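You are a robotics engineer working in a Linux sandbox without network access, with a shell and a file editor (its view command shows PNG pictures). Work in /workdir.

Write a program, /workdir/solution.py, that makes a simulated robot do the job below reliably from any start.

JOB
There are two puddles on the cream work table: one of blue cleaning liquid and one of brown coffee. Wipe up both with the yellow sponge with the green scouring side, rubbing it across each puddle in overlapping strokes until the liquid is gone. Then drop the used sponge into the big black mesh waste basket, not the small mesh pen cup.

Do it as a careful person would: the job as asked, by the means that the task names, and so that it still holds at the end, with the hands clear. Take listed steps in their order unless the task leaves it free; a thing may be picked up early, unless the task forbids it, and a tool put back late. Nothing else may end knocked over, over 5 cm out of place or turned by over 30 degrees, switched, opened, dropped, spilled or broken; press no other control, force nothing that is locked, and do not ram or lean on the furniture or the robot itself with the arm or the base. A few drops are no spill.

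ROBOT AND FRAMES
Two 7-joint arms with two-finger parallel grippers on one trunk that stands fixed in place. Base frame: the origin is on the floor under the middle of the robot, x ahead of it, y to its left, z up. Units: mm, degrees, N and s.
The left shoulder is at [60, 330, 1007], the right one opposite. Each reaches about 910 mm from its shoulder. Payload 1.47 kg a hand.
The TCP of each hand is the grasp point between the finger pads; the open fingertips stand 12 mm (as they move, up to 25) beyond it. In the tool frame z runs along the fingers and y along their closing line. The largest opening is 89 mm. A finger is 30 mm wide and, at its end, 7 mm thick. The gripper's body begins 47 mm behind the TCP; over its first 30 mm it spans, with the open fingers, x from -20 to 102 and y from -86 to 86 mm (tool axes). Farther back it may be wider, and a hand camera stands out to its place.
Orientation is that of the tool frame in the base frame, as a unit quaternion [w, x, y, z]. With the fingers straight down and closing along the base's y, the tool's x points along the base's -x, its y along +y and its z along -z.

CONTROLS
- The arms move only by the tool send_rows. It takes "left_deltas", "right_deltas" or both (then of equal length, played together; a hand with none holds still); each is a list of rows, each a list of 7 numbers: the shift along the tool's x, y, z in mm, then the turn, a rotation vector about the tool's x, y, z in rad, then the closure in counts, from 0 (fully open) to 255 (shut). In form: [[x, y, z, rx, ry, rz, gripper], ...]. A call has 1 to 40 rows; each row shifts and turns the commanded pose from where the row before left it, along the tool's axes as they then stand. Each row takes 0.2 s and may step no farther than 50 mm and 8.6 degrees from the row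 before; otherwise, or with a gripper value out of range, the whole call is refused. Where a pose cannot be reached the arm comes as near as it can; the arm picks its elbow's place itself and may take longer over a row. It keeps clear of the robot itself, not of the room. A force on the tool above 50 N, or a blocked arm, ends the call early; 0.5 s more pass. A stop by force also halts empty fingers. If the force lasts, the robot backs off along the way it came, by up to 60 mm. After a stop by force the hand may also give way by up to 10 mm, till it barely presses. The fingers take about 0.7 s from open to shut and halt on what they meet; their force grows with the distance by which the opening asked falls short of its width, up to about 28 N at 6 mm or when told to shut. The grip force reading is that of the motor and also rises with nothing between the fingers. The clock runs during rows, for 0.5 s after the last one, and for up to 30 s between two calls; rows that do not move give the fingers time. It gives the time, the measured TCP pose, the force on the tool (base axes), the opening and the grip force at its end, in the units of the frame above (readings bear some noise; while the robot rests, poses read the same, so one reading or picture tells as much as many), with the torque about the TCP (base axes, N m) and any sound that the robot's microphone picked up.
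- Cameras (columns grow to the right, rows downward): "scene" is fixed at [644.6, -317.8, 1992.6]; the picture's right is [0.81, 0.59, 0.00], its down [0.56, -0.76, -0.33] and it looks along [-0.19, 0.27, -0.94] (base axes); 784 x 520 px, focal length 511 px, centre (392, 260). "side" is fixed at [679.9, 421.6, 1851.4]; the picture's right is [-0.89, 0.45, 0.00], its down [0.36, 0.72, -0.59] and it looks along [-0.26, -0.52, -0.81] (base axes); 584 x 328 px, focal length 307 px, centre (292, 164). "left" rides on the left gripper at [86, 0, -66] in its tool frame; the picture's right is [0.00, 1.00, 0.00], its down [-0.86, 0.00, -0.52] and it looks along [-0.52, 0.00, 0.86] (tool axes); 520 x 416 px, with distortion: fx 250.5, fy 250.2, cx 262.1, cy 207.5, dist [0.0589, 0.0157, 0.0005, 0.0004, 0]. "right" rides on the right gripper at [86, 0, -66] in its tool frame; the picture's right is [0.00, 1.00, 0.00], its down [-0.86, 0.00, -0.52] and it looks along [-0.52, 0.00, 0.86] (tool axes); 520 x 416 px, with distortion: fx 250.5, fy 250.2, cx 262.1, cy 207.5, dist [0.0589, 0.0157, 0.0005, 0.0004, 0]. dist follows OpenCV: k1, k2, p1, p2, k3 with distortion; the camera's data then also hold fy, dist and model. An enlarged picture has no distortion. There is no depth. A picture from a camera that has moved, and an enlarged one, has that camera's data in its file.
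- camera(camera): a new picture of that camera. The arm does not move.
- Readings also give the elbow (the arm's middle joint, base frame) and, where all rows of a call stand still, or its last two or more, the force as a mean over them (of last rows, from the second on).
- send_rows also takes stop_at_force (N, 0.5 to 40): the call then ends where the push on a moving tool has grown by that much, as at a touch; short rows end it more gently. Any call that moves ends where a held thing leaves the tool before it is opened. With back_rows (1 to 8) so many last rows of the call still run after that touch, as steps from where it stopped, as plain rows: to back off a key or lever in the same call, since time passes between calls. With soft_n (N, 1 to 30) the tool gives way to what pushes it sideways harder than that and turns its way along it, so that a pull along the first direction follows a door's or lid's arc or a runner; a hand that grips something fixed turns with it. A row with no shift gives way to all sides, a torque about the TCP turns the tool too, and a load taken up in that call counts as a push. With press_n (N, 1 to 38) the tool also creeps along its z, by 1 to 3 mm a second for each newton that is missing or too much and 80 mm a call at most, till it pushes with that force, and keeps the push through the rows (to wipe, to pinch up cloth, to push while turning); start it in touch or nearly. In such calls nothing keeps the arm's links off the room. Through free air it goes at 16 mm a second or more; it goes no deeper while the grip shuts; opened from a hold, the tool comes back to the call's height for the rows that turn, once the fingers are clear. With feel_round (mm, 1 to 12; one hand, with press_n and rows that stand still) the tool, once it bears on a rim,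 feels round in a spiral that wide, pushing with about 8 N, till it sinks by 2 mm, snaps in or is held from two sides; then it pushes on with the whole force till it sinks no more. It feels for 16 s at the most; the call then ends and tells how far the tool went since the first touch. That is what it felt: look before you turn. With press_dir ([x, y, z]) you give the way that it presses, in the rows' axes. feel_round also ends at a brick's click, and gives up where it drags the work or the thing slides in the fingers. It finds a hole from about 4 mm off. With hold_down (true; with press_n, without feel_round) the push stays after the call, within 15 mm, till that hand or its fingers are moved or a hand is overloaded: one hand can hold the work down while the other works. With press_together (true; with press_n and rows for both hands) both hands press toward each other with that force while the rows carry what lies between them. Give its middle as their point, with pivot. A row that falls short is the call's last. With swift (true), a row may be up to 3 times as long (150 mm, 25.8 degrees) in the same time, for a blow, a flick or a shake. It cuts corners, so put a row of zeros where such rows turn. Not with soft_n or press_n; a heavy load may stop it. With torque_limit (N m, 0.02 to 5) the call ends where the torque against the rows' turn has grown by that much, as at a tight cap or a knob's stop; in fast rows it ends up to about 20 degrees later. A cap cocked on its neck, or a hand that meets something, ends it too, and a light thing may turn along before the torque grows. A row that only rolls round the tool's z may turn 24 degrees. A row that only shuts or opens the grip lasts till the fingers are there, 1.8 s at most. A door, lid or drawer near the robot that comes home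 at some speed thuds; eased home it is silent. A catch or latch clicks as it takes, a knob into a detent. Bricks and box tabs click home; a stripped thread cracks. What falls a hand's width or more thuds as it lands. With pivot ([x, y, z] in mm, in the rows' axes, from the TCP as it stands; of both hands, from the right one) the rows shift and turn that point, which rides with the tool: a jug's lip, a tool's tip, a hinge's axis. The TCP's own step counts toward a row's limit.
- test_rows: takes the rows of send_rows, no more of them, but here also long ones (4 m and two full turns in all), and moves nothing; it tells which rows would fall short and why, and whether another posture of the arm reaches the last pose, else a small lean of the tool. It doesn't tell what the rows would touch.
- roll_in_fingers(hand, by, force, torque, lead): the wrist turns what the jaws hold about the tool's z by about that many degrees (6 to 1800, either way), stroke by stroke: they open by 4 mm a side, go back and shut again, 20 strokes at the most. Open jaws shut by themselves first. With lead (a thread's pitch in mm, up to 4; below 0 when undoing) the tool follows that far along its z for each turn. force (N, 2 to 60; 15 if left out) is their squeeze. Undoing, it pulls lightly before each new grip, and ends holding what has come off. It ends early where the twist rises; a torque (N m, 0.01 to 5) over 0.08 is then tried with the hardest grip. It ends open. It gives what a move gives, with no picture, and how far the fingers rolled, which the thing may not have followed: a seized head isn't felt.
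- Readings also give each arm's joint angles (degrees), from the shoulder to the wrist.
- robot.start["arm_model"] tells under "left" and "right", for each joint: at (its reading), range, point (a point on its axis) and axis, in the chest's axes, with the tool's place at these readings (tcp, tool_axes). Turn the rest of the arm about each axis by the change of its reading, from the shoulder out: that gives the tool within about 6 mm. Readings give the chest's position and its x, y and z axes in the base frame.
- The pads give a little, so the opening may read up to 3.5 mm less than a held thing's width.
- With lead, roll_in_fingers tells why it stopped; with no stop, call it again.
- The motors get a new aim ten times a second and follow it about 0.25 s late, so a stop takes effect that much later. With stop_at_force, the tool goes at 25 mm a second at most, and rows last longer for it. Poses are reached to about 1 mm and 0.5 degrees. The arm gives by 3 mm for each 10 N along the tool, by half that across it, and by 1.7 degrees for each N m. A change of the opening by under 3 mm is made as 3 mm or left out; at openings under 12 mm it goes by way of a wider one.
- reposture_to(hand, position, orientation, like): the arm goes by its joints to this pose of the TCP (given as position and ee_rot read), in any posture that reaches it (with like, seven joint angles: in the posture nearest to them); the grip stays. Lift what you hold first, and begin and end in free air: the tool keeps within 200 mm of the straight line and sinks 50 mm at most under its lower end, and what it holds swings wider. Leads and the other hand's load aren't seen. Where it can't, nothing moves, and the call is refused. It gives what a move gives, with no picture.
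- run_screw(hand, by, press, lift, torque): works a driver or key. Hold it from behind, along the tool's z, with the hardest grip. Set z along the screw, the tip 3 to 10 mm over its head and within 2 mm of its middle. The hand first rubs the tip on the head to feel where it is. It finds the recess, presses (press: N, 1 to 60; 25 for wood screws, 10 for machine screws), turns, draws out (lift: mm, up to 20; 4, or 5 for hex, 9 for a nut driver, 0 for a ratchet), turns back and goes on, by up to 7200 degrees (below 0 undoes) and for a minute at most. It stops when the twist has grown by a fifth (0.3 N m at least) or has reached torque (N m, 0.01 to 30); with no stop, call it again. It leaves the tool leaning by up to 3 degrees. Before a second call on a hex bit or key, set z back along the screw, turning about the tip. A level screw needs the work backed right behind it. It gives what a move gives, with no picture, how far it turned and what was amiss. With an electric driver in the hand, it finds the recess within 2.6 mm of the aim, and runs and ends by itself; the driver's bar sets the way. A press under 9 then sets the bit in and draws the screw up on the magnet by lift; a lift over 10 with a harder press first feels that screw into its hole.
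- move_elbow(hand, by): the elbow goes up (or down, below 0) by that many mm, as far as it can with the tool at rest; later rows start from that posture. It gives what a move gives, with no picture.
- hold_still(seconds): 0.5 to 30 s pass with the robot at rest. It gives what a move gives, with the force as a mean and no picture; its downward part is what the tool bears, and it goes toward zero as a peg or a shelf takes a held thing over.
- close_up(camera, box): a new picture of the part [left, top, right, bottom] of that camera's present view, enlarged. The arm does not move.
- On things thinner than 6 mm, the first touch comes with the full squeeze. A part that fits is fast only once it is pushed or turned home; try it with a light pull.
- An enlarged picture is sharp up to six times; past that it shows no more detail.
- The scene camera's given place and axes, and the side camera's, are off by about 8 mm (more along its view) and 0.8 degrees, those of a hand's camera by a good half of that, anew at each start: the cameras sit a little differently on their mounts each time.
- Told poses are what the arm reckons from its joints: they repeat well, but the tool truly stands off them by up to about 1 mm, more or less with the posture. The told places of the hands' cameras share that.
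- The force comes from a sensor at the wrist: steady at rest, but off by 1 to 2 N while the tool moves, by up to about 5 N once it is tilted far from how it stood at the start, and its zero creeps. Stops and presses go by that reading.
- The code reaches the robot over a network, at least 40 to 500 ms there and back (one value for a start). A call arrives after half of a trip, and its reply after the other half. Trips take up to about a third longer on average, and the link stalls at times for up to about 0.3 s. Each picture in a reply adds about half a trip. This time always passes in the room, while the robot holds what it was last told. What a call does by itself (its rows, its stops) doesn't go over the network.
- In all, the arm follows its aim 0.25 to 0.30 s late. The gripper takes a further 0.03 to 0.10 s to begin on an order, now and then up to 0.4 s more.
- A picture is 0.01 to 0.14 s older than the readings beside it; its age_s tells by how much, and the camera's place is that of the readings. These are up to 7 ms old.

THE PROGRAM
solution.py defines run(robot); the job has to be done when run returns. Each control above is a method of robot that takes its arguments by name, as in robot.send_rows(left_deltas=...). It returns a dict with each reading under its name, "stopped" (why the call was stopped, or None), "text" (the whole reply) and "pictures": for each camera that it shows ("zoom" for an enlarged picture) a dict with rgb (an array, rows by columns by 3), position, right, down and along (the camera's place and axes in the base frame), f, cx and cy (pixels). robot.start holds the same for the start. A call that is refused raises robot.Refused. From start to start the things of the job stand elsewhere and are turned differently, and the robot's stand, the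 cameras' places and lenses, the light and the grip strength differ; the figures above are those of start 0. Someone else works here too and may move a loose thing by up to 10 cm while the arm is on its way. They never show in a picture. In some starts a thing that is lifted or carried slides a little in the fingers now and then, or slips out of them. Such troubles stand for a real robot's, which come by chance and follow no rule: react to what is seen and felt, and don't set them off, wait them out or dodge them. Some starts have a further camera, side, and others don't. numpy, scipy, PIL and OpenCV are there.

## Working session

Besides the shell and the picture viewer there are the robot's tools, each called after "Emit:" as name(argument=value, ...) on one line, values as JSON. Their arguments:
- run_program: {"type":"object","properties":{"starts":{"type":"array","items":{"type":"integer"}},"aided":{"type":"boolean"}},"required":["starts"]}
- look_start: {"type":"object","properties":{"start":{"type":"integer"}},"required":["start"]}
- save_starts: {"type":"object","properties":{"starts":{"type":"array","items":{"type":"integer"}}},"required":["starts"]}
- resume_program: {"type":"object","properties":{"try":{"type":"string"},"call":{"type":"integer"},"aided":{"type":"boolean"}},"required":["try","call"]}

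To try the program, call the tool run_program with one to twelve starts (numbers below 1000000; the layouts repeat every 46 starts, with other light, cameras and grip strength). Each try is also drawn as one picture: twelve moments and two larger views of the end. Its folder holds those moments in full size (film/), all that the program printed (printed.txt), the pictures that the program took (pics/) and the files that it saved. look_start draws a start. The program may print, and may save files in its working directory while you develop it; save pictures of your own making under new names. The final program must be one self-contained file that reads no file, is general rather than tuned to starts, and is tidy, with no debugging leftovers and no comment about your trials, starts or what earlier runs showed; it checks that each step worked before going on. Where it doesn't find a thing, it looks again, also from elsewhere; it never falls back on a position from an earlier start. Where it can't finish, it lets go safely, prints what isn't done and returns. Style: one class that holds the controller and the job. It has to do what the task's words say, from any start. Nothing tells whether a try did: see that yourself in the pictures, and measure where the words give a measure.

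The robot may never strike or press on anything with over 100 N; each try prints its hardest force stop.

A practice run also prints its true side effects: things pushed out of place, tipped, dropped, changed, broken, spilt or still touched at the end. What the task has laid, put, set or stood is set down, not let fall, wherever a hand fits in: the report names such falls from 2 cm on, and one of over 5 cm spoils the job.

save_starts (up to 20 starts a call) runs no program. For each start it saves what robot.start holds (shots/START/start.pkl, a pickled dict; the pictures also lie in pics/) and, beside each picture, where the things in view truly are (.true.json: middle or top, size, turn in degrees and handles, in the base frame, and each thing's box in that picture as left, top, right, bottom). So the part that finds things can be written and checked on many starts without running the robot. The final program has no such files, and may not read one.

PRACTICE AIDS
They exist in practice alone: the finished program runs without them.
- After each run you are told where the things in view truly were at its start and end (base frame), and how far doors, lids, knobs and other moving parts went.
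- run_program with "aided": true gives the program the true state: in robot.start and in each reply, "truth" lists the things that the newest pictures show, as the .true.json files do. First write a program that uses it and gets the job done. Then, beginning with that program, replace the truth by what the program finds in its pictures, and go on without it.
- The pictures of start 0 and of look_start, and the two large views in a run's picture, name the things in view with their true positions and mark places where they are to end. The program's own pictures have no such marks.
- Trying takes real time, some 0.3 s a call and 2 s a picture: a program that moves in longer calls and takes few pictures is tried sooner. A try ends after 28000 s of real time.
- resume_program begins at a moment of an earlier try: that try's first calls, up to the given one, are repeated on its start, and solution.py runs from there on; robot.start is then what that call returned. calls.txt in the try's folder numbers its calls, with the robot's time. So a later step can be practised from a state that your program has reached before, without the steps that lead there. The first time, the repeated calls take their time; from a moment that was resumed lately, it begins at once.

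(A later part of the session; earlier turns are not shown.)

View /workdir/view/a.png

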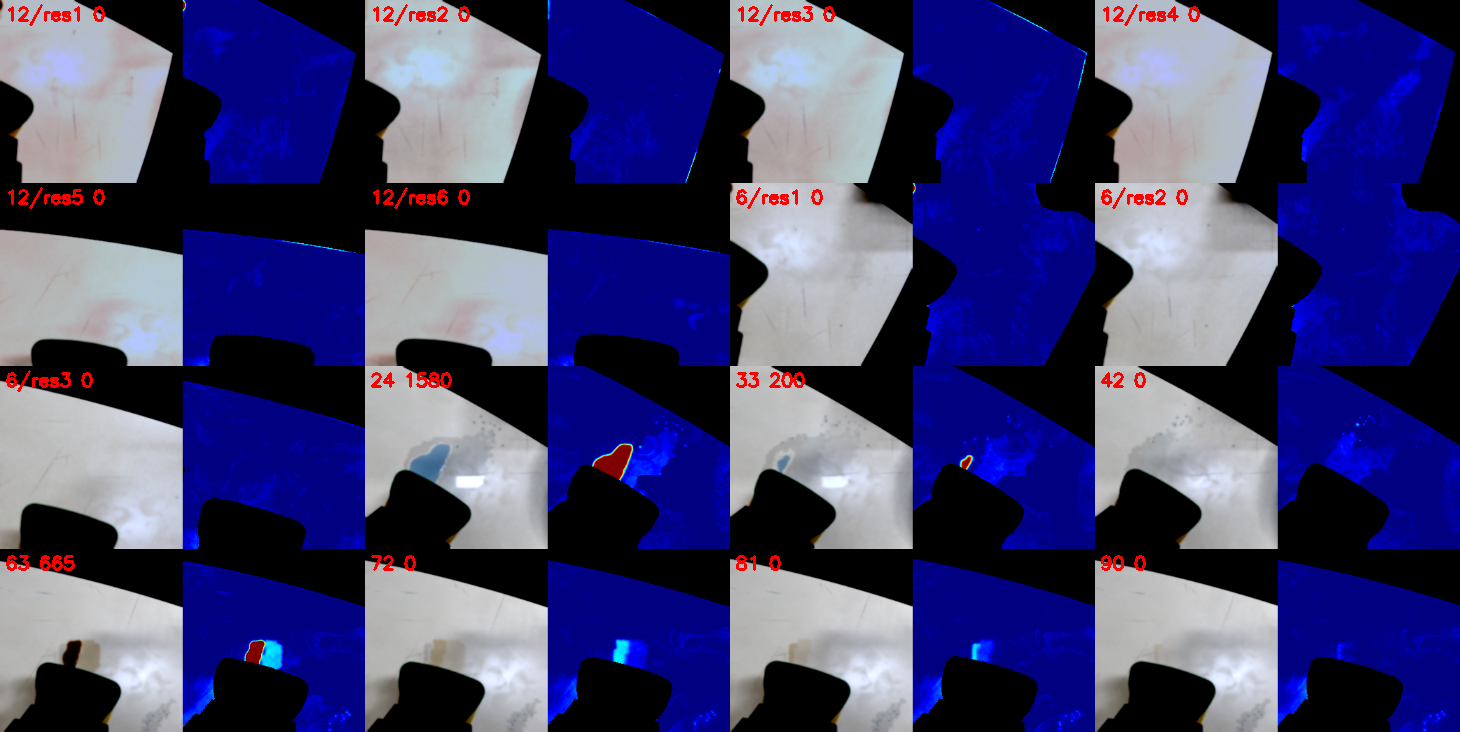

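```bash
cd /workdir && wc -l dev/main.py dev/debug.py && sed -n 1,420p dev/main.py
```

```text
  852 dev/main.py
   57 dev/debug.py
  909 total
"""Wipe up the blue and the brown puddle with the sponge, then drop it into the waste basket.

The hand works leaning outward from its shoulder with its camera on top. That lengthens
its reach and lets the camera look straight down. A hand's attitude is a heading (the way
the fingers point, seen from above) and a lean (from the vertical). Units: mm, degrees, N.
"""
import cv2
import numpy as np
from scipy.spatial.transform import Rotation

UP = np.array([0.0, 0.0, 1.0])

# The things of the job.
SPONGE_LENGTH, SPONGE_WIDTH, SPONGE_HEIGHT = 90.0, 60.0, 32.0
BASKET_FOOT, BASKET_RIM, BASKET_HEIGHT = 105.0, 130.0, 290.0
LIQUIDS = ("blue", "coffee")

# The robot.
OPENING, COUNTS_PER_MM = 89.0, 2.97
TIP_OPEN, TIP_CLOSED, FINGER_HALF_WIDTH = 12.0, 23.5, 15.0
WRIST_BACK, WRIST_OFFSET, WRIST_RADIUS, WRIST_REACH = 247.0, 76.0, 80.0, 630.0
HAND_BALLS = np.array([  # x, y, z in the tool frame and radius
    [86, 0, -70, 26], [0, 48, -50, 27], [0, -48, -50, 27],
    [0, 0, -100, 62], [0, 0, -170, 50], [0, 0, -240, 55]], float)
LOW_BALLS = 7        # the sponge's corners, the camera and the knuckles

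# The way of working.
SQUEEZE = 0.68       # share of its width that the sponge is pinched to
TIP_GAP = 7.0        # fingertips above the sponge's underside
PRESS = 6.0          # push on the table while rubbing
LANE_STEP = 12.0     # sideways step between strokes
STROKE_STEP = 14.0   # length of one row of a stroke
CARRY = 85.0         # heights of the TCP above the table
HOVER = 140.0
SURVEY = BASKET_HEIGHT + 50.0
MARGIN = 12.0        # least room kept between the hand and the basket
MAP_CELL, MAP_HALF = 2.0, 500.0
MAX_ROUNDS = 4       # of strokes for one puddle
MAX_SETBACKS = 12


class SpillCleaner:
    """Moves the arms, reads the pictures and does the job."""

    def __init__(self, robot):
        self.robot = robot
        self.state = robot.start
        chest = np.array(self.state["chest position"])
        self.shoulders = {side: chest + model["point"][0]
                          for side, model in self.state["arm_model"].items()}
        self.closure = {"left": 0, "right": 0}
        self.hand, self.idle = "left", "right"
        self.lean = 25.0
        self.table = None          # height of the table top
        self.table_felt = False
        self.basket = None         # x, y of its axis
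        self.offsets = {}          # correction of each watching camera, on the table
        self.puddles = {}          # outline of each liquid as first seen
        self.centre = None         # middle of the work area
        self.room = None           # map of the distance to anything but bare table
        self.grip_view = None      # the freshly gripped sponge in the hand's picture
        self.rounds = dict.fromkeys(LIQUIDS, 0)
        self.clean = {}            # for each puddle dealt with, whether it was seen to be gone
        self.binned = False

    # ------------------------------------------------------------------ geometry

    @staticmethod
    def axes(heading):
        """Level unit vectors along a heading and to its left."""
        cos, sin = np.cos(np.radians(heading)), np.sin(np.radians(heading))
        return np.array([cos, sin]), np.array([-sin, cos])

    @staticmethod
    def attitude(heading, lean):
        """The tool's orientation for a heading and a lean."""
        return Rotation.from_euler("ZYX", [heading, -lean, 180.0], degrees=True)

    def bearing(self, point, hand=None):
        """Heading from a hand's shoulder to a point."""
        dx, dy = point[:2] - self.shoulders[hand or self.hand][:2]
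        return float(np.degrees(np.arctan2(dy, dx)))

    def above(self, xy, height):
        return np.array([xy[0], xy[1], self.table + height])

    def tip_drop(self, tip):
        """How far the lowest corner of a leaning finger lies below the TCP."""
        lean = np.radians(self.lean)
        return tip * np.cos(lean) + FINGER_HALF_WIDTH * np.sin(lean)

    def grip_height(self):
        """Height of the TCP when the held sponge lies on the table."""
        return self.tip_drop(TIP_CLOSED) + TIP_GAP

    def wrist(self, position, heading, lean):
        """Where the wrist joint stands for a pose of the working hand."""
        along = self.attitude(heading, lean).apply(UP)
        back = position - WRIST_BACK * along
        inward = self.shoulders[self.hand] - back
        inward -= (inward @ along) * along
        return back + WRIST_OFFSET * inward / np.linalg.norm(inward)

    def reaches(self, position, heading, lean):
        span = self.wrist(position, heading, lean) - self.shoulders[self.hand]
        return np.linalg.norm(span) < WRIST_REACH

    def hand_balls(self, position, heading, spread=0.0):
        """Balls (x, y, z, radius) round the sponge's corners, the hand and the wrist."""
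        ahead, left = self.axes(heading)
        balls = [[*(position[:2] + a * ahead + b * left), position[2] - 20.0, 12.0]
                 for a in (-31.0, 39.0) for b in (-19.0 - spread, 19.0 + spread)]
        turn = self.attitude(heading, self.lean)
        for x, y, z, radius in HAND_BALLS:
            balls.append([*(position + turn.apply([x, y + np.sign(y) * spread, z])), radius])
        balls.append([*self.wrist(position, heading, self.lean), WRIST_RADIUS])
        return np.array(balls)

    def basket_gap(self, balls):
        """Least distance from a set of balls to the basket; sets may be stacked."""
        height = balls[..., 2] - self.table
        wall = np.interp(height, [0.0, BASKET_HEIGHT], [BASKET_FOOT, BASKET_RIM])
        aside = np.linalg.norm(balls[..., :2] - self.basket, axis=-1) - wall
        over = height - BASKET_HEIGHT
        gap = np.where(over > 0, np.hypot(np.maximum(aside, 0.0), over), aside)
        return np.min(gap - balls[..., 3], axis=-1)

    def room_at(self, xy):
        """Distance from points on the table to its edge or to anything standing on it."""
        cell = np.rint((np.asarray(xy) - self.centre + MAP_HALF) / MAP_CELL).astype(int)
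        cell = np.clip(cell, 0, len(self.room) - 1)
        return self.room[cell[..., 0], cell[..., 1]]

    def clearance(self, places, heading):
        """Room round the hand and sponge with the sponge on the table at each of the places."""
        middle = np.mean(places, axis=0)
        balls = self.hand_balls(self.above(middle, self.grip_height()), heading)
        balls = balls + np.pad(np.asarray(places) - middle, ((0, 0), (0, 2)))[:, None]
        low = balls[:, :LOW_BALLS]
        room = np.min(self.room_at(low[..., :2]) - low[..., 3], axis=-1)
        return np.minimum(room, self.basket_gap(balls))

    # ------------------------------------------------------------------ motion

    def position(self, hand=None):
        return np.array(self.state[f"{hand or self.hand}_position"], float)

    def orientation(self, hand=None):
        w, x, y, z = self.state[f"{hand or self.hand}_ee_rot"]
        return Rotation.from_quat([x, y, z, w])

    def angles(self, hand=None):
        """Heading and lean of a hand, the heading taken within half a turn of its arm."""
        heading, pitch, _ = self.orientation(hand).as_euler("ZYX", degrees=True)
        outward = self.bearing(self.position(hand), hand)
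        return outward + (heading - outward + 180.0) % 360.0 - 180.0, -pitch

    def rows(self, points, heading=None, lean=None, step=40.0, hand=None):
        """Rows along straight lines through the points, turning on the way to the first."""
        hand = hand or self.hand
        position, turn = self.position(hand), self.orientation(hand)
        now = np.array([*position, *self.angles(hand)])
        goal_angles = [now[3] if heading is None else heading, now[4] if lean is None else lean]
        rows = []
        for point in points:
            goal = np.array([*point, *goal_angles])
            change = goal - now
            count = int(np.ceil(max(np.linalg.norm(change[:3]) / step,
                                    np.linalg.norm(change[3:]) / 7.0, 1.0)))
            for pose in np.linspace(now, goal, count + 1)[1:]:
                next_turn = self.attitude(*pose[3:])
                row = [*turn.inv().apply(pose[:3] - position),
                       *(turn.inv() * next_turn).as_rotvec(), self.closure[hand]]
                rows.append([float(value) for value in row])
                position, turn = pose[:3], next_turn
            now = goal
        return rows

    def play(self, rows, hand=None, **options):
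        """Send rows; returns why they were stopped, or None."""
        for first in range(0, len(rows), 40):
            deltas = {f"{hand or self.hand}_deltas": rows[first:first + 40]}
            self.state = self.robot.send_rows(**deltas, **options)
            if self.state["stopped"]:
                return self.state["stopped"]
        return None

    def move(self, *points, heading=None, lean=None, step=40.0, hand=None):
        """Go through free air and make sure that the hand arrives."""
        for _ in range(2):
            stopped = self.play(self.rows(points, heading, lean, step, hand), hand)
            if stopped:
                raise InterruptedError(stopped)
            points = points[-1:]
            if np.linalg.norm(self.position(hand) - points[0]) < 8.0:
                return
        raise InterruptedError("the hand fell short of its goal")

    def rise_to(self, height):
        """Go straight up to a height above the table, if the hand is below it."""
        if self.position()[2] < self.table + height - 5.0:
            self.move(self.above(self.position(), height))

    def feel_down(self, height, force, step):
        """Sink toward a height above the table; returns whether something was touched."""
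        rows = self.rows([self.above(self.position(), height)], step=step)
        return self.play(rows, stop_at_force=force) is not None

    def set_opening(self, width):
        self.closure[self.hand] = int(np.clip((OPENING - width) * COUNTS_PER_MM, 0, 255))
        self.play([[0.0] * 6 + [self.closure[self.hand]]] * 2)

    # ------------------------------------------------------------------ pictures

    def look(self, camera):
        return self.read(self.robot.camera(camera=camera)["pictures"][camera])

    def watch(self):
        """New pictures from the cameras that don't ride on the working hand."""
        return {name: self.look(name) for name in self.robot.start["pictures"]
                if name != self.hand}

    @staticmethod
    def read(picture):
        """The picture with its colours relative to the table's, and a mask for each colour."""
        rgb = cv2.GaussianBlur(picture["rgb"].astype(np.float32), (0, 0), 0.8) + 2.0
        sample = rgb[::4, ::4].reshape(-1, 3)
        light = sample.mean(axis=1)
        bright = light > 0.6 * np.percentile(light, 97)
        pale = bright & (sample.min(axis=1) > 0.62 * sample.max(axis=1))
        colour = rgb / np.median(sample[pale if pale.any() else bright], axis=0)
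        red, green, blue = colour.transpose(2, 0, 1)
        masks = {
            "table": (green > 0.66) & (abs(green / red - 1) < 0.08) & (abs(blue / green - 1) < 0.2),
            "blue": (green > 1.11 * red) & (blue > 1.05 * green) & (green > 0.5),
            "coffee": ((red > 1.4 * green) & (red < 2.5 * green) & (blue < 0.62 * green)
                       & (red > 0.25) & (red < 0.68)),
            "green": (green > 1.25 * red) & (green > 1.15 * blue) & (green > 0.12),
            "yellow": ((red < 1.4 * green) & (green < 1.25 * red) & (blue < 0.6 * green)
                       & (green > 0.2)),
        }
        masks["sponge"] = masks["green"] | masks["yellow"]
        return {**picture, "colour": colour, "masks": masks}

    @staticmethod
    def project(view, points):
        """Pixels of points in the base frame."""
        offset = np.asarray(points) - view["position"]
        depth = np.maximum(offset @ view["along"], 1.0)
        x, y = offset @ view["right"] / depth, offset @ view["down"] / depth
        k1, k2, p1, p2, k3 = view.get("dist", np.zeros(5))
        r2 = x * x + y * y
        radial = 1 + r2 * (k1 + r2 * (k2 + r2 * k3))
        x, y = (x * radial + 2 * p1 * x * y + p2 * (r2 + 2 * x * x),
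                y * radial + 2 * p2 * x * y + p1 * (r2 + 2 * y * y))
        return np.stack([view["f"] * x + view["cx"] - 0.5,
                         view.get("fy", view["f"]) * y + view["cy"] - 0.5], axis=-1)

    @staticmethod
    def on_plane(view, pixels, z):
        """x, y where the pixels' rays meet the level plane at z."""
        lens = np.array([[view["f"], 0, view["cx"] - 0.5],
                         [0, view.get("fy", view["f"]), view["cy"] - 0.5], [0, 0, 1]])
        flat = cv2.undistortPoints(np.asarray(pixels, float).reshape(-1, 1, 2), lens,
                                   np.asarray(view.get("dist", np.zeros(5)), float))[:, 0]
        rays = flat @ np.array([view["right"], view["down"]]) + view["along"]
        reach = (z - view["position"][2]) / np.minimum(rays[:, 2:], -1e-3)
        return view["position"][:2] + reach * rays[:, :2]

    @staticmethod
    def grid(centre, half, cell):
        """x, y of the cells of a square map; x runs down its rows."""
        ticks = np.arange(-half, half + cell / 2, cell)
        return np.stack(np.meshgrid(ticks, ticks, indexing="ij"), axis=-1) + centre

    def from_above(self, view, layer, grid, z, outside=0.0):
        """A layer of a picture, laid out over the cells of a map at height z."""
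        pixels = self.project(view, np.dstack([grid, np.full(grid.shape[:2], z)]))
        pixels = np.clip(pixels, -10, 5000).astype(np.float32)
        return cv2.remap(layer.astype(np.float32), pixels[..., 0], pixels[..., 1],
                         cv2.INTER_LINEAR, borderValue=(outside,) * 3)

    @staticmethod
    def patches(view, kind, alone=True):
        """Outlines, in pixels, of patches of a colour; alone: wholly in view, on bare table."""
        disc = cv2.getStructuringElement(cv2.MORPH_ELLIPSE, (5, 5))
        mask = cv2.morphologyEx(view["masks"][kind].astype(np.uint8), cv2.MORPH_CLOSE, disc)
        found = []
        for contour in cv2.findContours(mask, cv2.RETR_EXTERNAL, cv2.CHAIN_APPROX_NONE)[0]:
            hull = cv2.convexHull(contour)
            area = cv2.contourArea(hull)
            cut = (hull.min() < 1) or np.any(hull[:, 0].max(axis=0) > np.flip(mask.shape) - 2)
            if area < 30 or cv2.contourArea(contour) < 0.55 * area:
                continue
            inner = cv2.fillConvexPoly(np.zeros_like(mask), hull, 1)
            inner = cv2.dilate(inner, disc, iterations=1 + int(np.sqrt(area) / 25))
            ring = cv2.dilate(inner, disc, iterations=2 + int(np.sqrt(area) / 25)) > inner
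            bare = view["masks"]["table"][ring].mean() if ring.any() else 0.0
            if not alone or (not cut and bare > (0.6 if kind in LIQUIDS else 0.25)):
                found.append(hull[:, 0].astype(float))
        return found

    @staticmethod
    def paint(mask, outline, border):
        """Mark an outline, and a border round it, in a mask."""
        corners = [np.rint(outline).astype(np.int32)]
        cv2.fillPoly(mask, corners, 1)
        cv2.polylines(mask, corners, True, 1, 2 * border + 1)

    @staticmethod
    def middle(outline):
        moments = cv2.moments(outline.astype(np.float32))
        return np.array([moments["m10"], moments["m01"]]) / moments["m00"]

    # ------------------------------------------------------------------ finding things

    def find_table(self, views, heights, tolerance):
        """The height at which the views agree best on the puddles and the sponge."""
        score = np.zeros(len(heights))
        for kind, lift in (("blue", 0.0), ("coffee", 0.0), ("green", SPONGE_HEIGHT)):
            tracks = []
            for index, view in enumerate(views):
                for patch in self.patches(view, kind):
                    low, high = (self.middle(self.on_plane(view, patch, z + lift))
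                                 for z in heights[[0, -1]])
                    tracks.append((index, np.linspace(low, high, len(heights))))
            for index, track in tracks:
                for other_index, other in tracks:
                    if other_index > index:
                        miss = np.linalg.norm(track - other, axis=1)
                        score += np.exp(-0.5 * (miss / tolerance) ** 2)
        return float(heights[np.argmax(score)]) if score.max() > 0.8 else None

    def find_puddle(self, views, liquid, near=None):
        """Outline of a puddle, as the view that shows most of it has it, or None."""
        outlines = [self.on_plane(view, patch, self.table)
                    for view in views for patch in self.patches(view, liquid)]
        areas = [cv2.contourArea(outline.astype(np.float32)) for outline in outlines]
        sightings = [(self.middle(outline), area, outline)
                     for outline, area in zip(outlines, areas) if 500 < area < 20000]
        if near is not None:
            sightings = [seen for seen in sightings if np.linalg.norm(seen[0] - near) < 70.0]

        def support(sighting):
            agreeing = sum(np.linalg.norm(sighting[0] - seen[0]) < 50.0 for seen in sightings)
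            return agreeing, sighting[1]

        return max(sightings, key=support)[2] if sightings else None

    def find_sponge(self, view, close=False):
        """Middle, heading and width of the sponge on the table, or None.

        Its green top is measured, or all of it if too little of the green shows.
        """
        for kind, least_width in (("green", 45.0), ("sponge", 25.0)):
            best, least = None, 1.0
            for patch in self.patches(view, kind, alone=not close):
                outline = self.on_plane(view, patch, self.table + SPONGE_HEIGHT)
                middle, sides, angle = cv2.minAreaRect(outline.astype(np.float32))
                width, length = sorted(sides)
                if not (70.0 < length < 135.0 and least_width < width < 95.0):
                    continue
                inside = cv2.fillConvexPoly(np.zeros(view["rgb"].shape[:2], np.uint8),
                                            patch.astype(np.int32), 1) > 0
                red, green, _ = np.median(view["colour"][inside], axis=0)
                misfit = abs(length / SPONGE_LENGTH - 1) + 0.5 * abs(width / SPONGE_WIDTH - 1)
                if misfit < least and red < 1.25 * green:
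                    heading = angle if sides[0] > sides[1] else angle + 90.0
                    best, least = (np.array(middle), heading, width), misfit
            if best:
                return best
        return None

    def basket_evidence(self, view, grid, cell):
        """For each cell of a map, how well the view shows the basket's rim and floor there."""
        light = view["colour"].mean(axis=2)
        top = self.from_above(view, light, grid, self.table + BASKET_HEIGHT - 4.0)
        foot = self.from_above(view, light, grid, self.table + 4.0, outside=1.0)

        def seen_at(offset):
            shift = np.array([[1, 0, -offset[1] / cell], [0, 1, -offset[0] / cell]])
            return cv2.warpAffine(top, shift, top.shape)

        rim = np.zeros_like(top)
        headings = np.arange(0.0, 360.0, 10.0)
        for heading in headings:
            outward = self.axes(heading)[0]
            inside, wire, outside = (seen_at((BASKET_RIM + out) * outward) for out in (-15, -4, 7))
            contrast = 1.0 - (wire + 0.01) / (np.minimum(inside, outside) + 0.01)
            rim += np.clip(6.0 * contrast - 0.3, 0.0, 1.0) * (wire > 0) / len(headings)
        span = 2 * int(0.9 * BASKET_FOOT / cell) + 1
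        disc = cv2.getStructuringElement(cv2.MORPH_ELLIPSE, (span, span)).astype(np.float32)
        return rim * cv2.filter2D((foot < 0.68).astype(np.float32), -1, disc / disc.sum()) ** 2

    def find_basket(self, views):
        """x, y of the basket's axis from named views, or None."""
        cell = 4.0
        grid = self.grid(self.centre, 760.0, cell)
        sightings = []
        for name, view in views.items():
            evidence = cv2.GaussianBlur(self.basket_evidence(view, grid, cell), (0, 0), 0.6)
            peak = np.unravel_index(np.argmax(evidence), evidence.shape)
            if evidence[peak] > 0.28:
                sightings.append((evidence[peak], grid[peak] + self.offsets.get(name, 0.0)))
        if not sightings:
            return None
        best = max(sightings, key=lambda seen: seen[0])[1]
        weights, places = zip(*(seen for seen in sightings if np.linalg.norm(seen[1] - best) < 50))
        return np.average(places, axis=0, weights=weights)

    def map_table(self, views):
        """Map how far each place is from anything but bare table, puddles and the sponge."""
        grid = self.grid(self.centre, MAP_HALF, MAP_CELL)
        free = np.zeros(grid.shape[:2], np.uint8)
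        for view in views:
            bare = view["masks"]["table"].astype(np.uint8)
            for patch in self.patches(view, "green"):
                self.paint(bare, patch, 13)
            seen = (self.from_above(view, bare, grid, self.table) > 0.5).astype(np.uint8)
            free |= cv2.erode(seen, np.ones((3, 3), np.uint8))
```

```bash
cd /workdir && sed -n 420,852p dev/main.py; cat dev/debug.py; cat dev/edit.py
```

```text
            free |= cv2.erode(seen, np.ones((3, 3), np.uint8))
        for outline in self.puddles.values():
            self.paint(free, np.fliplr(outline - grid[0, 0]) / MAP_CELL, 8)
        _, labels, stats, _ = cv2.connectedComponentsWithStats(1 - free)
        free[stats[labels, cv2.CC_STAT_AREA] * MAP_CELL ** 2 < 200.0] = 1
        self.room = cv2.distanceTransform(free, cv2.DIST_L2, 5) * MAP_CELL

    def sponge_in_hand(self):
        """Mask of the sponge between the fingers in a new picture, or None if it isn't held."""
        if not self.closure[self.hand] or self.state[f"{self.hand}_finger_force"] < 2.0:
            return None
        view = self.look(self.hand)
        column, row = np.rint(self.project(view, self.position())).astype(int)
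        _, labels = cv2.connectedComponents(view["masks"]["sponge"].astype(np.uint8))
        between = labels[row - 35:row + 5, column - 12:column + 12]
        if np.mean(between > 0) < 0.3:
            return None
        return labels == np.bincount(between[between > 0]).argmax()

    def find_residue(self, view, outline):
        """Places of the largest trace of liquid round a wiped puddle; None if it is hidden.

        Liquid both darkens and tints the table; glare and shadows do only one of these.
        """
        middle = self.middle(outline)
        grid = self.grid(middle, 130.0, 1.0)
        solid = view["masks"]["sponge"] | (view["colour"][..., 0] < 0.3)
        _, labels, stats, _ = cv2.connectedComponentsWithStats(solid.astype(np.uint8))
        hand = (solid & (stats[labels, cv2.CC_STAT_AREA] > 1500)).astype(np.uint8)
        hand = cv2.dilate(hand, np.ones((15, 15), np.uint8))
        usable = self.from_above(view, hand, grid, self.table, outside=1.0) == 0
        usable &= self.room_at(grid) > 10.0
        rows, columns = np.rint(outline - grid[0, 0]).astype(int).clip(0, len(grid) - 1).T
        if usable[rows, columns].mean() < 0.9:
            return None
        colour = self.from_above(view, view["colour"], grid, self.table)
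        colour = cv2.GaussianBlur(colour, (0, 0), 1.0)
        filled = np.where(usable[..., None], colour, np.median(colour[usable], axis=0))
        table = cv2.medianBlur(np.clip(200.0 * filled, 1, 255).astype(np.uint8), 121) / 200.0
        red, green, blue = -np.log(np.maximum(colour, 0.02) / table).transpose(2, 0, 1)
        wet = ((red > 0.1) & (red - green > 0.05)) | ((blue > 0.14) & (blue - green > 0.09))
        self.last_strength = np.maximum(np.minimum(red / 0.1, (red - green) / 0.05), np.minimum(blue / 0.14, (blue - green) / 0.09)) * 0.16, usable, colour
        wet &= usable & (np.linalg.norm(grid - middle, axis=-1) < 115.0)
        _, groups = cv2.connectedComponents(cv2.dilate(wet.astype(np.uint8), np.ones((21, 21))))
        sizes = np.bincount(groups[wet], minlength=1)
        return grid[wet & (groups == sizes.argmax()) & (sizes.max() >= 20)]

    # ------------------------------------------------------------------ getting about

    def route_gap(self, points, heading, spread):
        """Least room to the basket on a way through the points, turning on its first leg."""
        now = np.array([*self.position(), self.angles()[0]])
        gap = np.inf
        for point in points:
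            goal = np.array([*point, heading])
            for pose in np.linspace(now, goal, 12)[1:]:
                gap = min(gap, self.basket_gap(self.hand_balls(pose[:3], pose[3], spread)))
            now = goal
        return gap

    def aside(self, point):
        """A point at the same height, a hand's breadth farther from the basket."""
        away = point[:2] - self.basket
        return point + np.append(120.0 * away / np.linalg.norm(away), 0.0)

    def travel(self, goal, heading):
        """Move the working hand to a pose, by a way that keeps it off the basket."""
        spread = 0.0 if self.closure[self.hand] else 13.0
        here = self.position()
        routes = [[goal], [self.aside(goal), goal], [self.aside(here), self.aside(goal), goal]]
        route = max(routes, key=lambda points: min(self.route_gap(points, heading, spread), MARGIN))
        self.move(*route, heading=heading, lean=self.lean, step=40.0 if spread else 30.0)

    def view_from_above(self, xy, heading):
        """Picture of the working hand's camera from high over a place on the table."""
        goal = self.above(xy - 120.0 * self.axes(heading)[0], SURVEY)
        if self.position()[2] > goal[2] - 5.0:
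            self.move(goal, heading=heading, lean=self.lean)
        else:
            self.travel(goal, heading)
        return self.look(self.hand)

    # ------------------------------------------------------------------ surveying

    def first_look(self):
        """Find the table, the puddles and the basket roughly; if need be from more places."""
        views = {name: self.read(picture) for name, picture in self.state["pictures"].items()}
        seen = list(views.values())
        homes = {side: self.position(side) for side in self.shoulders}
        for ahead, apart in ((100.0, 0.0), (100.0, 200.0), (0.0, 350.0), (None, None)):
            self.table = self.find_table(seen, np.arange(400.0, 1150.0, 2.0), 20.0)
            if self.table is not None:
                self.puddles = {liquid: self.find_puddle(seen, liquid) for liquid in LIQUIDS}
                if all(outline is not None for outline in self.puddles.values()):
                    self.centre = np.mean([self.middle(o) for o in self.puddles.values()], axis=0)
                    self.basket = self.find_basket(views)
                    if self.basket is not None:
                        return views
            if ahead is None:
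                raise RuntimeError("the two puddles and the basket weren't all found")
            for side, home in homes.items():
                self.move(home + [ahead, apart * np.sign(self.shoulders[side][1]), 0.0], hand=side)
            views = {name: self.look(name) for name in views}
            seen += views.values()

    def post_idle_hand(self):
        """Take the other hand out of the way, to where its camera watches the basket."""
        shoulder = self.shoulders[self.idle]
        post = shoulder + [240.0, 130.0 * np.sign(shoulder[1]), 400.0]
        dx, dy = (self.basket + self.centre) / 2 - post[:2]
        heading = float(np.degrees(np.arctan2(dy, dx)))
        self.move(post, heading=heading, lean=55.0, hand=self.idle)

    def survey(self):
        """Choose the hand and its lean, then measure the work area from close by."""
        watching = self.first_look()
        spots = [self.middle(self.puddles[liquid]) for liquid in LIQUIDS]
        self.hand, self.idle = sorted(self.shoulders, key=lambda side: max(
            np.linalg.norm(spot - self.shoulders[side][:2]) for spot in spots))
        for self.lean in (25.0, 30.0, 35.0, 40.0):
            if all(self.reaches(self.above(spot + 60.0 * self.axes(self.bearing(spot))[0], 35.0),
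                                self.bearing(spot), self.lean) for spot in spots):
                break
        self.post_idle_hand()
        watching[self.idle] = self.look(self.idle)
        del watching[self.hand]

        heading = self.bearing(self.centre)
        views = [self.view_from_above(spot, heading) for spot in spots]
        self.table = self.find_table(views, self.table + np.arange(-50.0, 50.0), 4.0) or self.table
        for liquid, spot in zip(LIQUIDS, spots):
            outline = self.find_puddle(views, liquid, spot)
            if outline is not None:
                self.puddles[liquid] = outline
        for name, view in watching.items():
            errors = [self.middle(outline) - self.middle(seen)
                      for liquid, outline in self.puddles.items()
                      if (seen := self.find_puddle([view], liquid, self.middle(outline))) is not None]
            if errors:
                self.offsets[name] = np.mean(errors, axis=0)
        self.map_table(views)
        self.update_basket(watching)
        return views[-1]

    def update_basket(self, views=None):
        """Look where the basket stands now; returns whether it was seen."""
        place = self.find_basket(views or self.watch())
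        if place is not None:
            self.basket = place
        return place is not None

    # ------------------------------------------------------------------ taking the sponge

    def locate_sponge(self):
        """Find the sponge with the watching cameras, or else search the table from above."""
        views = self.watch()
        self.update_basket(views)
        for name, view in views.items():
            sponge = self.find_sponge(view)
            if sponge and self.within_reach(sponge[0]):
                return sponge[0] + self.offsets.get(name, 0.0), *sponge[1:]
        for offset in ((0, 0), (-60, 250), (-60, -200)):
            place = self.centre + np.array(offset) * [1, np.sign(self.shoulders[self.hand][1])]
            sponge = self.find_sponge(self.view_from_above(place, self.bearing(place)))
            if sponge and self.within_reach(sponge[0]):
                return sponge
        raise RuntimeError("the sponge isn't to be found on the table")

    def within_reach(self, xy):
        """Whether a place lies outside the basket and near enough to the working arm."""
        return (np.linalg.norm(xy - self.basket) > BASKET_FOOT
                and self.reaches(self.above(xy, 35.0), self.bearing(xy), 40.0))

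    def grasp_pose(self, middle, along):
        """x, y and heading of the TCP for a grip across the sponge, clear of the basket."""
        outward = self.bearing(middle)
        nearest = outward + (along - outward + 90.0) % 180.0 - 90.0
        options = []
        for heading in (nearest, nearest - 180.0 * np.sign(nearest - outward)):
            xy = middle - 4.0 * self.axes(heading)[0]
            poses = [self.above(xy, height) for height in (self.grip_height(), CARRY, HOVER)]
            gap = min(self.basket_gap(self.hand_balls(pose, heading, 13.0)) for pose in poses)
            if abs(heading - outward) < 135.0 and self.reaches(poses[0], heading, self.lean):
                options.append((min(gap, 25.0) - 0.03 * abs(heading - outward), gap, xy, heading))
        if not options or max(option[1] for option in options) < 0.0:
            raise RuntimeError("the sponge lies where the hand can't get at it")
        return max(options, key=lambda option: option[0])[2:]

    def aim_error(self, middle, along):
        """How far the sponge lies ahead of and beside the grip, and how far it is turned."""
        heading = self.angles()[0]
        ahead, left = self.axes(heading)
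        offset = middle - 4.0 * ahead - self.position()[:2]
        return abs(offset @ ahead), abs(offset @ left), abs((along - heading + 90.0) % 180.0 - 90.0)

    def lower_round_sponge(self):
        """Bring the open fingers down beside the sponge; the first time, feel for the table."""
        self.move(self.above(self.position(), self.tip_drop(TIP_OPEN) + SPONGE_HEIGHT + 14.0))
        if self.feel_down(self.grip_height(), 4.0, 5.0):
            return False
        if not self.table_felt:
            if not self.feel_down(self.tip_drop(TIP_OPEN) - 20.0, 3.0, 2.0):
                return False
            self.table = self.position()[2] - self.tip_drop(TIP_OPEN)
            self.table_felt = True
            self.move(self.above(self.position(), self.grip_height()))
        return True

    def take_sponge(self):
        """Grip the sponge across its width and lift it, checking the aim on the way down."""
        self.set_opening(OPENING)
        self.rise_to(HOVER)
        sponge = None
        for _ in range(8):
            middle, along, width = sponge or self.locate_sponge()
            xy, heading = self.grasp_pose(middle, along)
            self.travel(self.above(xy, HOVER), heading)
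            sponge = self.find_sponge(self.look(self.hand))
            if not sponge or np.any(np.array(self.aim_error(*sponge[:2])) > (25.0, 25.0, 15.0)):
                continue
            xy, heading = self.grasp_pose(*sponge[:2])
            self.move(self.above(xy, CARRY), heading=heading)
            lowered = self.lower_round_sponge()
            sponge = self.find_sponge(self.look(self.hand), close=True)
            if lowered and sponge and np.all(np.array(self.aim_error(*sponge[:2])) < (9.0, 7.0, 9.0)):
                self.set_opening(SQUEEZE * min(sponge[2], SPONGE_WIDTH))
                self.rise_to(CARRY)
                self.grip_view = self.sponge_in_hand()
                if self.grip_view is None:
                    raise InterruptedError("the sponge didn't come up with the fingers")
                return
            self.rise_to(HOVER)
        raise InterruptedError("the fingers didn't get round the sponge")

    def put_down(self):
        """Lay the sponge on the table below the hand and let go of it."""
        self.feel_down(self.grip_height() - 3.0, 2.0, 5.0)
        self.set_opening(OPENING)
        self.rise_to(HOVER)

    def grip_is_sound(self):
        """Whether the sponge still sits in the fingers as it did when it was taken."""
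        mask = self.sponge_in_hand()
        if mask is None:
            raise InterruptedError("the sponge has left the fingers")
        return np.sum(mask & self.grip_view) > 0.85 * np.sum(mask | self.grip_view)

    # ------------------------------------------------------------------ wiping

    def strokes(self, wet, heading):
        """The TCP's way, in short steps, for overlapping strokes to and fro across wet places.

        It begins on the dry table before them, covers them once, and once more a little
        wider to take up what was smeared.
        """
        axes = np.array(self.axes(heading))
        low, high = np.min(wet @ axes.T, axis=0), np.max(wet @ axes.T, axis=0)
        length, width = np.clip(high - low, 50.0, 110.0)
        lanes = [(0.0, 12.0)]
        for side, overhang in ((1, 12.0), (-1, 22.0)):
            half = max((width - SPONGE_WIDTH) / 2 + overhang, LANE_STEP)
            count = int(np.ceil(2 * half / LANE_STEP)) + 1
            lanes += [(side * lane, overhang) for lane in np.linspace(-half, half, count)]
        lanes.append((0.0, 22.0))
        corners = [(-(length + SPONGE_LENGTH) / 2 - 8.0, 0.0)]
        for index, (lane, overhang) in enumerate(lanes):
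            ends = (-length / 2 - overhang - 10.0, length / 2 + overhang - 20.0)
            corners += [(ends[index % 2], lane), (ends[1 - index % 2], lane)]
        path = [corners[0]]
        for start, end in zip(corners, corners[1:]):
            count = int(np.ceil(np.linalg.norm(np.subtract(end, start)) / STROKE_STEP))
            path += list(np.linspace(start, end, count + 1)[1:])
        return (np.array(path) + (low + high) / 2) @ axes

    def plan_strokes(self, wet):
        """Heading and strokes that leave the most room, bent round anything still too near."""
        outward = self.bearing(wet.mean(axis=0))
        plans = []
        for turn in range(-60, 61, 4):
            heading = outward + turn
            path = self.strokes(wet, heading)
            farthest = path[np.argmax(path @ self.axes(outward)[0])]
            if self.reaches(self.above(farthest, self.grip_height()), heading, self.lean):
                room = self.clearance(path, heading).min()
                plans.append((min(room, 30.0) - 0.2 * abs(turn), heading, path))
        if not plans:
            raise RuntimeError("a puddle lies out of reach")
        _, heading, path = max(plans, key=lambda plan: plan[0])
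        nudges = np.array([(0.0, 0.0), *(3.0 * self.axes(way)[0] for way in range(0, 360, 30))])
        for _ in range(25):
            room = [np.minimum(self.clearance(path + nudge, heading), MARGIN) for nudge in nudges]
            path = path + nudges[np.argmax(room, axis=0)]
        return heading, path

    def rub(self, wet):
        """Set the sponge down beside the wet places and rub it across them."""
        self.update_basket()
        heading, path = self.plan_strokes(wet)
        self.travel(self.above(path[0], CARRY), heading)
        sound = self.grip_is_sound()
        self.move(self.above(path[0], self.grip_height() + 26.0))
        touched = self.feel_down(self.grip_height() - 3.0, 2.0, 4.0)
        hang = self.position()[2] - self.table - self.grip_height()
        if not (sound and touched and 2.0 < hang < 12.0):
            self.put_down()
            raise InterruptedError("the sponge has shifted in the fingers")
        down = self.orientation().inv().apply(-UP).tolist()
        level = self.position()[2]
        rows = [[0.0] * 6 + [self.closure[self.hand]]] * 2
        rows += self.rows([(*xy, level) for xy in path[1:]], heading, self.lean, step=20.0)
        stopped = self.play(rows, press_n=PRESS, press_dir=down)
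        if stopped:
            raise InterruptedError(stopped)
        self.rise_to(CARRY)

    def inspect(self, liquid):
        """Look at a wiped puddle past the held sponge; returns the places still wet, or None."""
        middle = self.middle(self.puddles[liquid])
        heading = self.bearing(middle)
        offsets = [(-145.0, 0.0), (-100.0, 125.0), (-100.0, -125.0), (-135.0, 70.0), (-135.0, -70.0)]
        places = middle + np.array(offsets) @ np.array(self.axes(heading))
        room = np.minimum(self.clearance(places, heading), 40.0)
        for place in places[np.argsort(-room, kind="stable")][:2]:
            self.travel(self.above(place, HOVER + 15.0), heading)
            wet = self.find_residue(self.look(self.hand), self.puddles[liquid])
            if wet is not None:
                return wet
        return None

    def wipe(self):
        """Rub both puddles, then look at each and rub again wherever liquid still shows."""
        for liquid in LIQUIDS:
            if not self.rounds[liquid]:
                self.rub(self.puddles[liquid])
                self.rounds[liquid] = 1
        for liquid in reversed(LIQUIDS):
            while liquid not in self.clean:
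                wet = self.inspect(liquid)
                if wet is not None and len(wet) == 0:
                    self.clean[liquid] = True
                elif self.rounds[liquid] >= MAX_ROUNDS:
                    self.clean[liquid] = False
                else:
                    self.rub(self.puddles[liquid] if wet is None else wet)
                    self.rounds[liquid] += 1

    # ------------------------------------------------------------------ throwing it away

    def drop_pose(self):
        """Pose that holds the sponge over the basket, as near its axis as the arm gets."""
        heading = self.bearing(self.basket)
        for short in range(15, 100, 5):
            goal = self.above(self.basket - short * self.axes(heading)[0], BASKET_HEIGHT + 90.0)
            for lean in range(35, 81, 5):
                if self.reaches(goal, heading, lean):
                    return goal, heading, lean
        raise RuntimeError("the basket stands out of reach")

    def shows_sponge_in_basket(self, view, offset=0.0):
        grid = self.grid(self.basket - offset, BASKET_FOOT, 2.0)
        floor = np.linalg.norm(grid - grid.mean(axis=(0, 1)), axis=-1) < 0.9 * BASKET_FOOT
        red, green, blue = self.from_above(view, view["colour"], grid, self.table + 25.0).transpose(2, 0, 1)
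        sponge = (green > 0.1) & (green > 1.1 * blue) & ((green > 1.15 * red) | (green > 1.35 * blue))
        return np.sum(sponge & floor) * 4.0 > 900.0

    def discard(self):
        """Carry the sponge over the basket, let it fall, and see that it lies inside."""
        self.update_basket()
        goal, heading, lean = self.drop_pose()
        start = self.centre
        while np.linalg.norm(start - self.basket) < BASKET_RIM + 190.0:
            start = (start + self.aside(np.append(start, 0.0))[:2]) / 2
        start = start - 40.0 * self.axes(heading)[0]
        self.travel(self.above(start, HOVER), self.bearing(start))
        self.grip_is_sound()
        self.move((*start, goal[2]), heading=heading, lean=lean, step=30.0)
        for _ in range(3):
            self.move(goal, heading=heading, lean=lean, step=30.0)
            aimed_at = self.basket
            self.update_basket()
            if np.linalg.norm(self.basket - aimed_at) < 20.0:
                break
            goal, heading, lean = self.drop_pose()
        self.set_opening(OPENING)
        self.move(goal - [*(130.0 * self.axes(heading)[0]), 0.0], lean=40.0)
        self.binned = self.shows_sponge_in_basket(self.look(self.hand))
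        self.move((*start, goal[2]), heading=self.bearing(start), lean=self.lean)
        if not self.binned:
            self.check_basket()

    def check_basket(self):
        views = self.watch()
        self.update_basket(views)
        self.binned = any(self.shows_sponge_in_basket(view, self.offsets.get(name, 0.0))
                          for name, view in views.items())

    # ------------------------------------------------------------------ the job

    def work(self):
        """Carry the job on from where it stands."""
        if self.sponge_in_hand() is None:
            if len(self.clean) == len(LIQUIDS):
                self.check_basket()
                if self.binned:
                    return
            self.take_sponge()
        self.wipe()
        self.discard()

    def run(self):
        try:
            self.survey()
            for _ in range(MAX_SETBACKS):
                try:
                    self.work()
                except InterruptedError as setback:
                    print(f"Carrying on after a setback: {setback}")
                    self.rise_to(CARRY)
                if self.binned:
                    break
        except (RuntimeError, InterruptedError, self.robot.Refused) as error:
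            print(f"Giving up: {error}")
        self.finish()

    def finish(self):
        """Leave the hands empty and clear, and tell what is left undone."""
        undone = [f"wiping up the {liquid} puddle" for liquid in LIQUIDS if not self.clean.get(liquid)]
        undone += [] if self.binned else ["dropping the sponge into the basket"]
        print("Not done: " + ", ".join(undone) if undone else "Done.")


def run(robot):
    SpillCleaner(robot).run()


# ---- development logging ----
import functools, pickle
import builtins
_log = open("log.txt", "w", buffering=1)
def print(*a):
    builtins.print(*a, file=_log)
    if str(a[0]).startswith(("Done", "Not done", "Giving", "Carrying")): builtins.print(str(a[0])[:150])
np.set_printoptions(precision=1, suppress=True, linewidth=200)
def _fmt(x):
    if isinstance(x, np.ndarray): return str(x) if x.size <= 4 else f"<{x.shape}>"
    if isinstance(x, (tuple, list)): return "(" + ", ".join(_fmt(v) for v in x[:6]) + ")"
    if isinstance(x, dict): return "{..}"
    if isinstance(x, (float, np.floating)): return f"{x:.1f}"
    return str(x)[:90]
def _trace(name, state=False):
    f = getattr(SpillCleaner, name)
    @functools.wraps(f)
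    def g(self, *a, **k):
        r = f(self, *a, **k)
        t = self.state; h = self.hand
        extra = f" | p{t[h+'_position']} F{t[h+'_wrist_force']} w{t[h+'_grip_width']} g{t[h+'_finger_force']} q{[round(v) for v in t[h+'_joint angles']]}" if state else ""
        print(f"{t['clock']:6.1f} {name}{_fmt(a) if name not in ('find_sponge','find_table','find_basket','find_residue') else ''} -> {_fmt(r)}{extra}")
        return r
    setattr(SpillCleaner, name, g)
for _n in ("find_table", "find_sponge", "find_basket", "find_residue", "aim_error", "drop_pose", "shows_sponge_in_basket", "grip_is_sound"): _trace(_n)
for _n in ("travel", "feel_down", "set_opening", "rub", "discard", "take_sponge"): _trace(_n, True)
def _wrap():
    plan, res, play, survey, hold = SpillCleaner.plan_strokes, SpillCleaner.find_residue, SpillCleaner.play, SpillCleaner.survey, SpillCleaner.sponge_in_hand
    def plan2(self, wet):
        h, path = plan(self, wet)
        ps = [self.above(xy, self.grip_height()) for xy in path]
        print(f"   plan heading {h:.0f} bearing {self.bearing(wet.mean(0)):.0f} n {len(path)} clear {self.clearance(path,h).min():.0f} basket {min(self.basket_gap(self.hand_balls(p,h)) for p in ps):.0f}")
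        return h, path
    def res2(self, view, middle):
        r = res(self, view, middle)
        self.nres = getattr(self, "nres", 0) + 1
        pickle.dump(({k: v for k, v in view.items() if k not in ("colour", "masks")}, middle, self.table, self.centre, self.room.astype(np.float16)), open(f"res{self.nres}.pkl", "wb"))
        return r
    def play2(self, rows, hand=None, **o):
        r = play(self, rows, hand, **o)
        if r and "as much as was asked" not in r: print("   STOP", r)
        if "press_n" in o: print("   pressed", self.state[self.hand + "_position"], self.state[self.hand + "_wrist_force"], "gap %.1f" % (self.position()[2] - self.table - self.tip_drop(TIP_CLOSED)))
        if "sound" in self.state["text"] or "thud" in self.state["text"]: print("   SOUND", [l for l in self.state["text"].split("\n") if "sound" in l or "thud" in l])
        return r
    def survey2(self):
        r = survey(self)
        print("survey", self.hand, "lean", self.lean, "table", self.table, [self.middle(o) for o in self.puddles.values()], "basket", self.basket, self.offsets)
        cv2.imwrite("room.png", np.clip(self.room * 3, 0, 255).astype(np.uint8)[::-1, ::-1])
        return r
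    def hold2(self):
        m = hold(self)
        if m is not None and self.grip_view is not None: print("   in hand: area", m.sum(), "iou %.3f" % ((m & self.grip_view).sum() / (m | self.grip_view).sum()), "g", self.state[self.hand + "_finger_force"])
        return m
    SpillCleaner.plan_strokes, SpillCleaner.find_residue, SpillCleaner.play, SpillCleaner.survey, SpillCleaner.sponge_in_hand = plan2, res2, play2, survey2, hold2
_wrap()
import re
class Ed:
    def __init__(s,f='/workdir/dev/main.py'): s.f=f;s.s=open(f).read()
    def rep(s,a,b):
        assert s.s.count(a)==1,(s.s.count(a),a); s.s=s.s.replace(a,b)
    def method(s,name,text):
        m=re.search(r'(    @staticmethod\n)?    def '+name+r'\(.*?(?=\n    (?:def |@staticmethod|# ---)|\n\ndef run)',s.s,re.S)
        assert m,name
        s.s=s.s[:m.start()]+(text.strip('\n')+'\n' if text else '')+s.s[m.end()+(0 if text else 1):]
    def save(s): open(s.f,'w').write(s.s)
```

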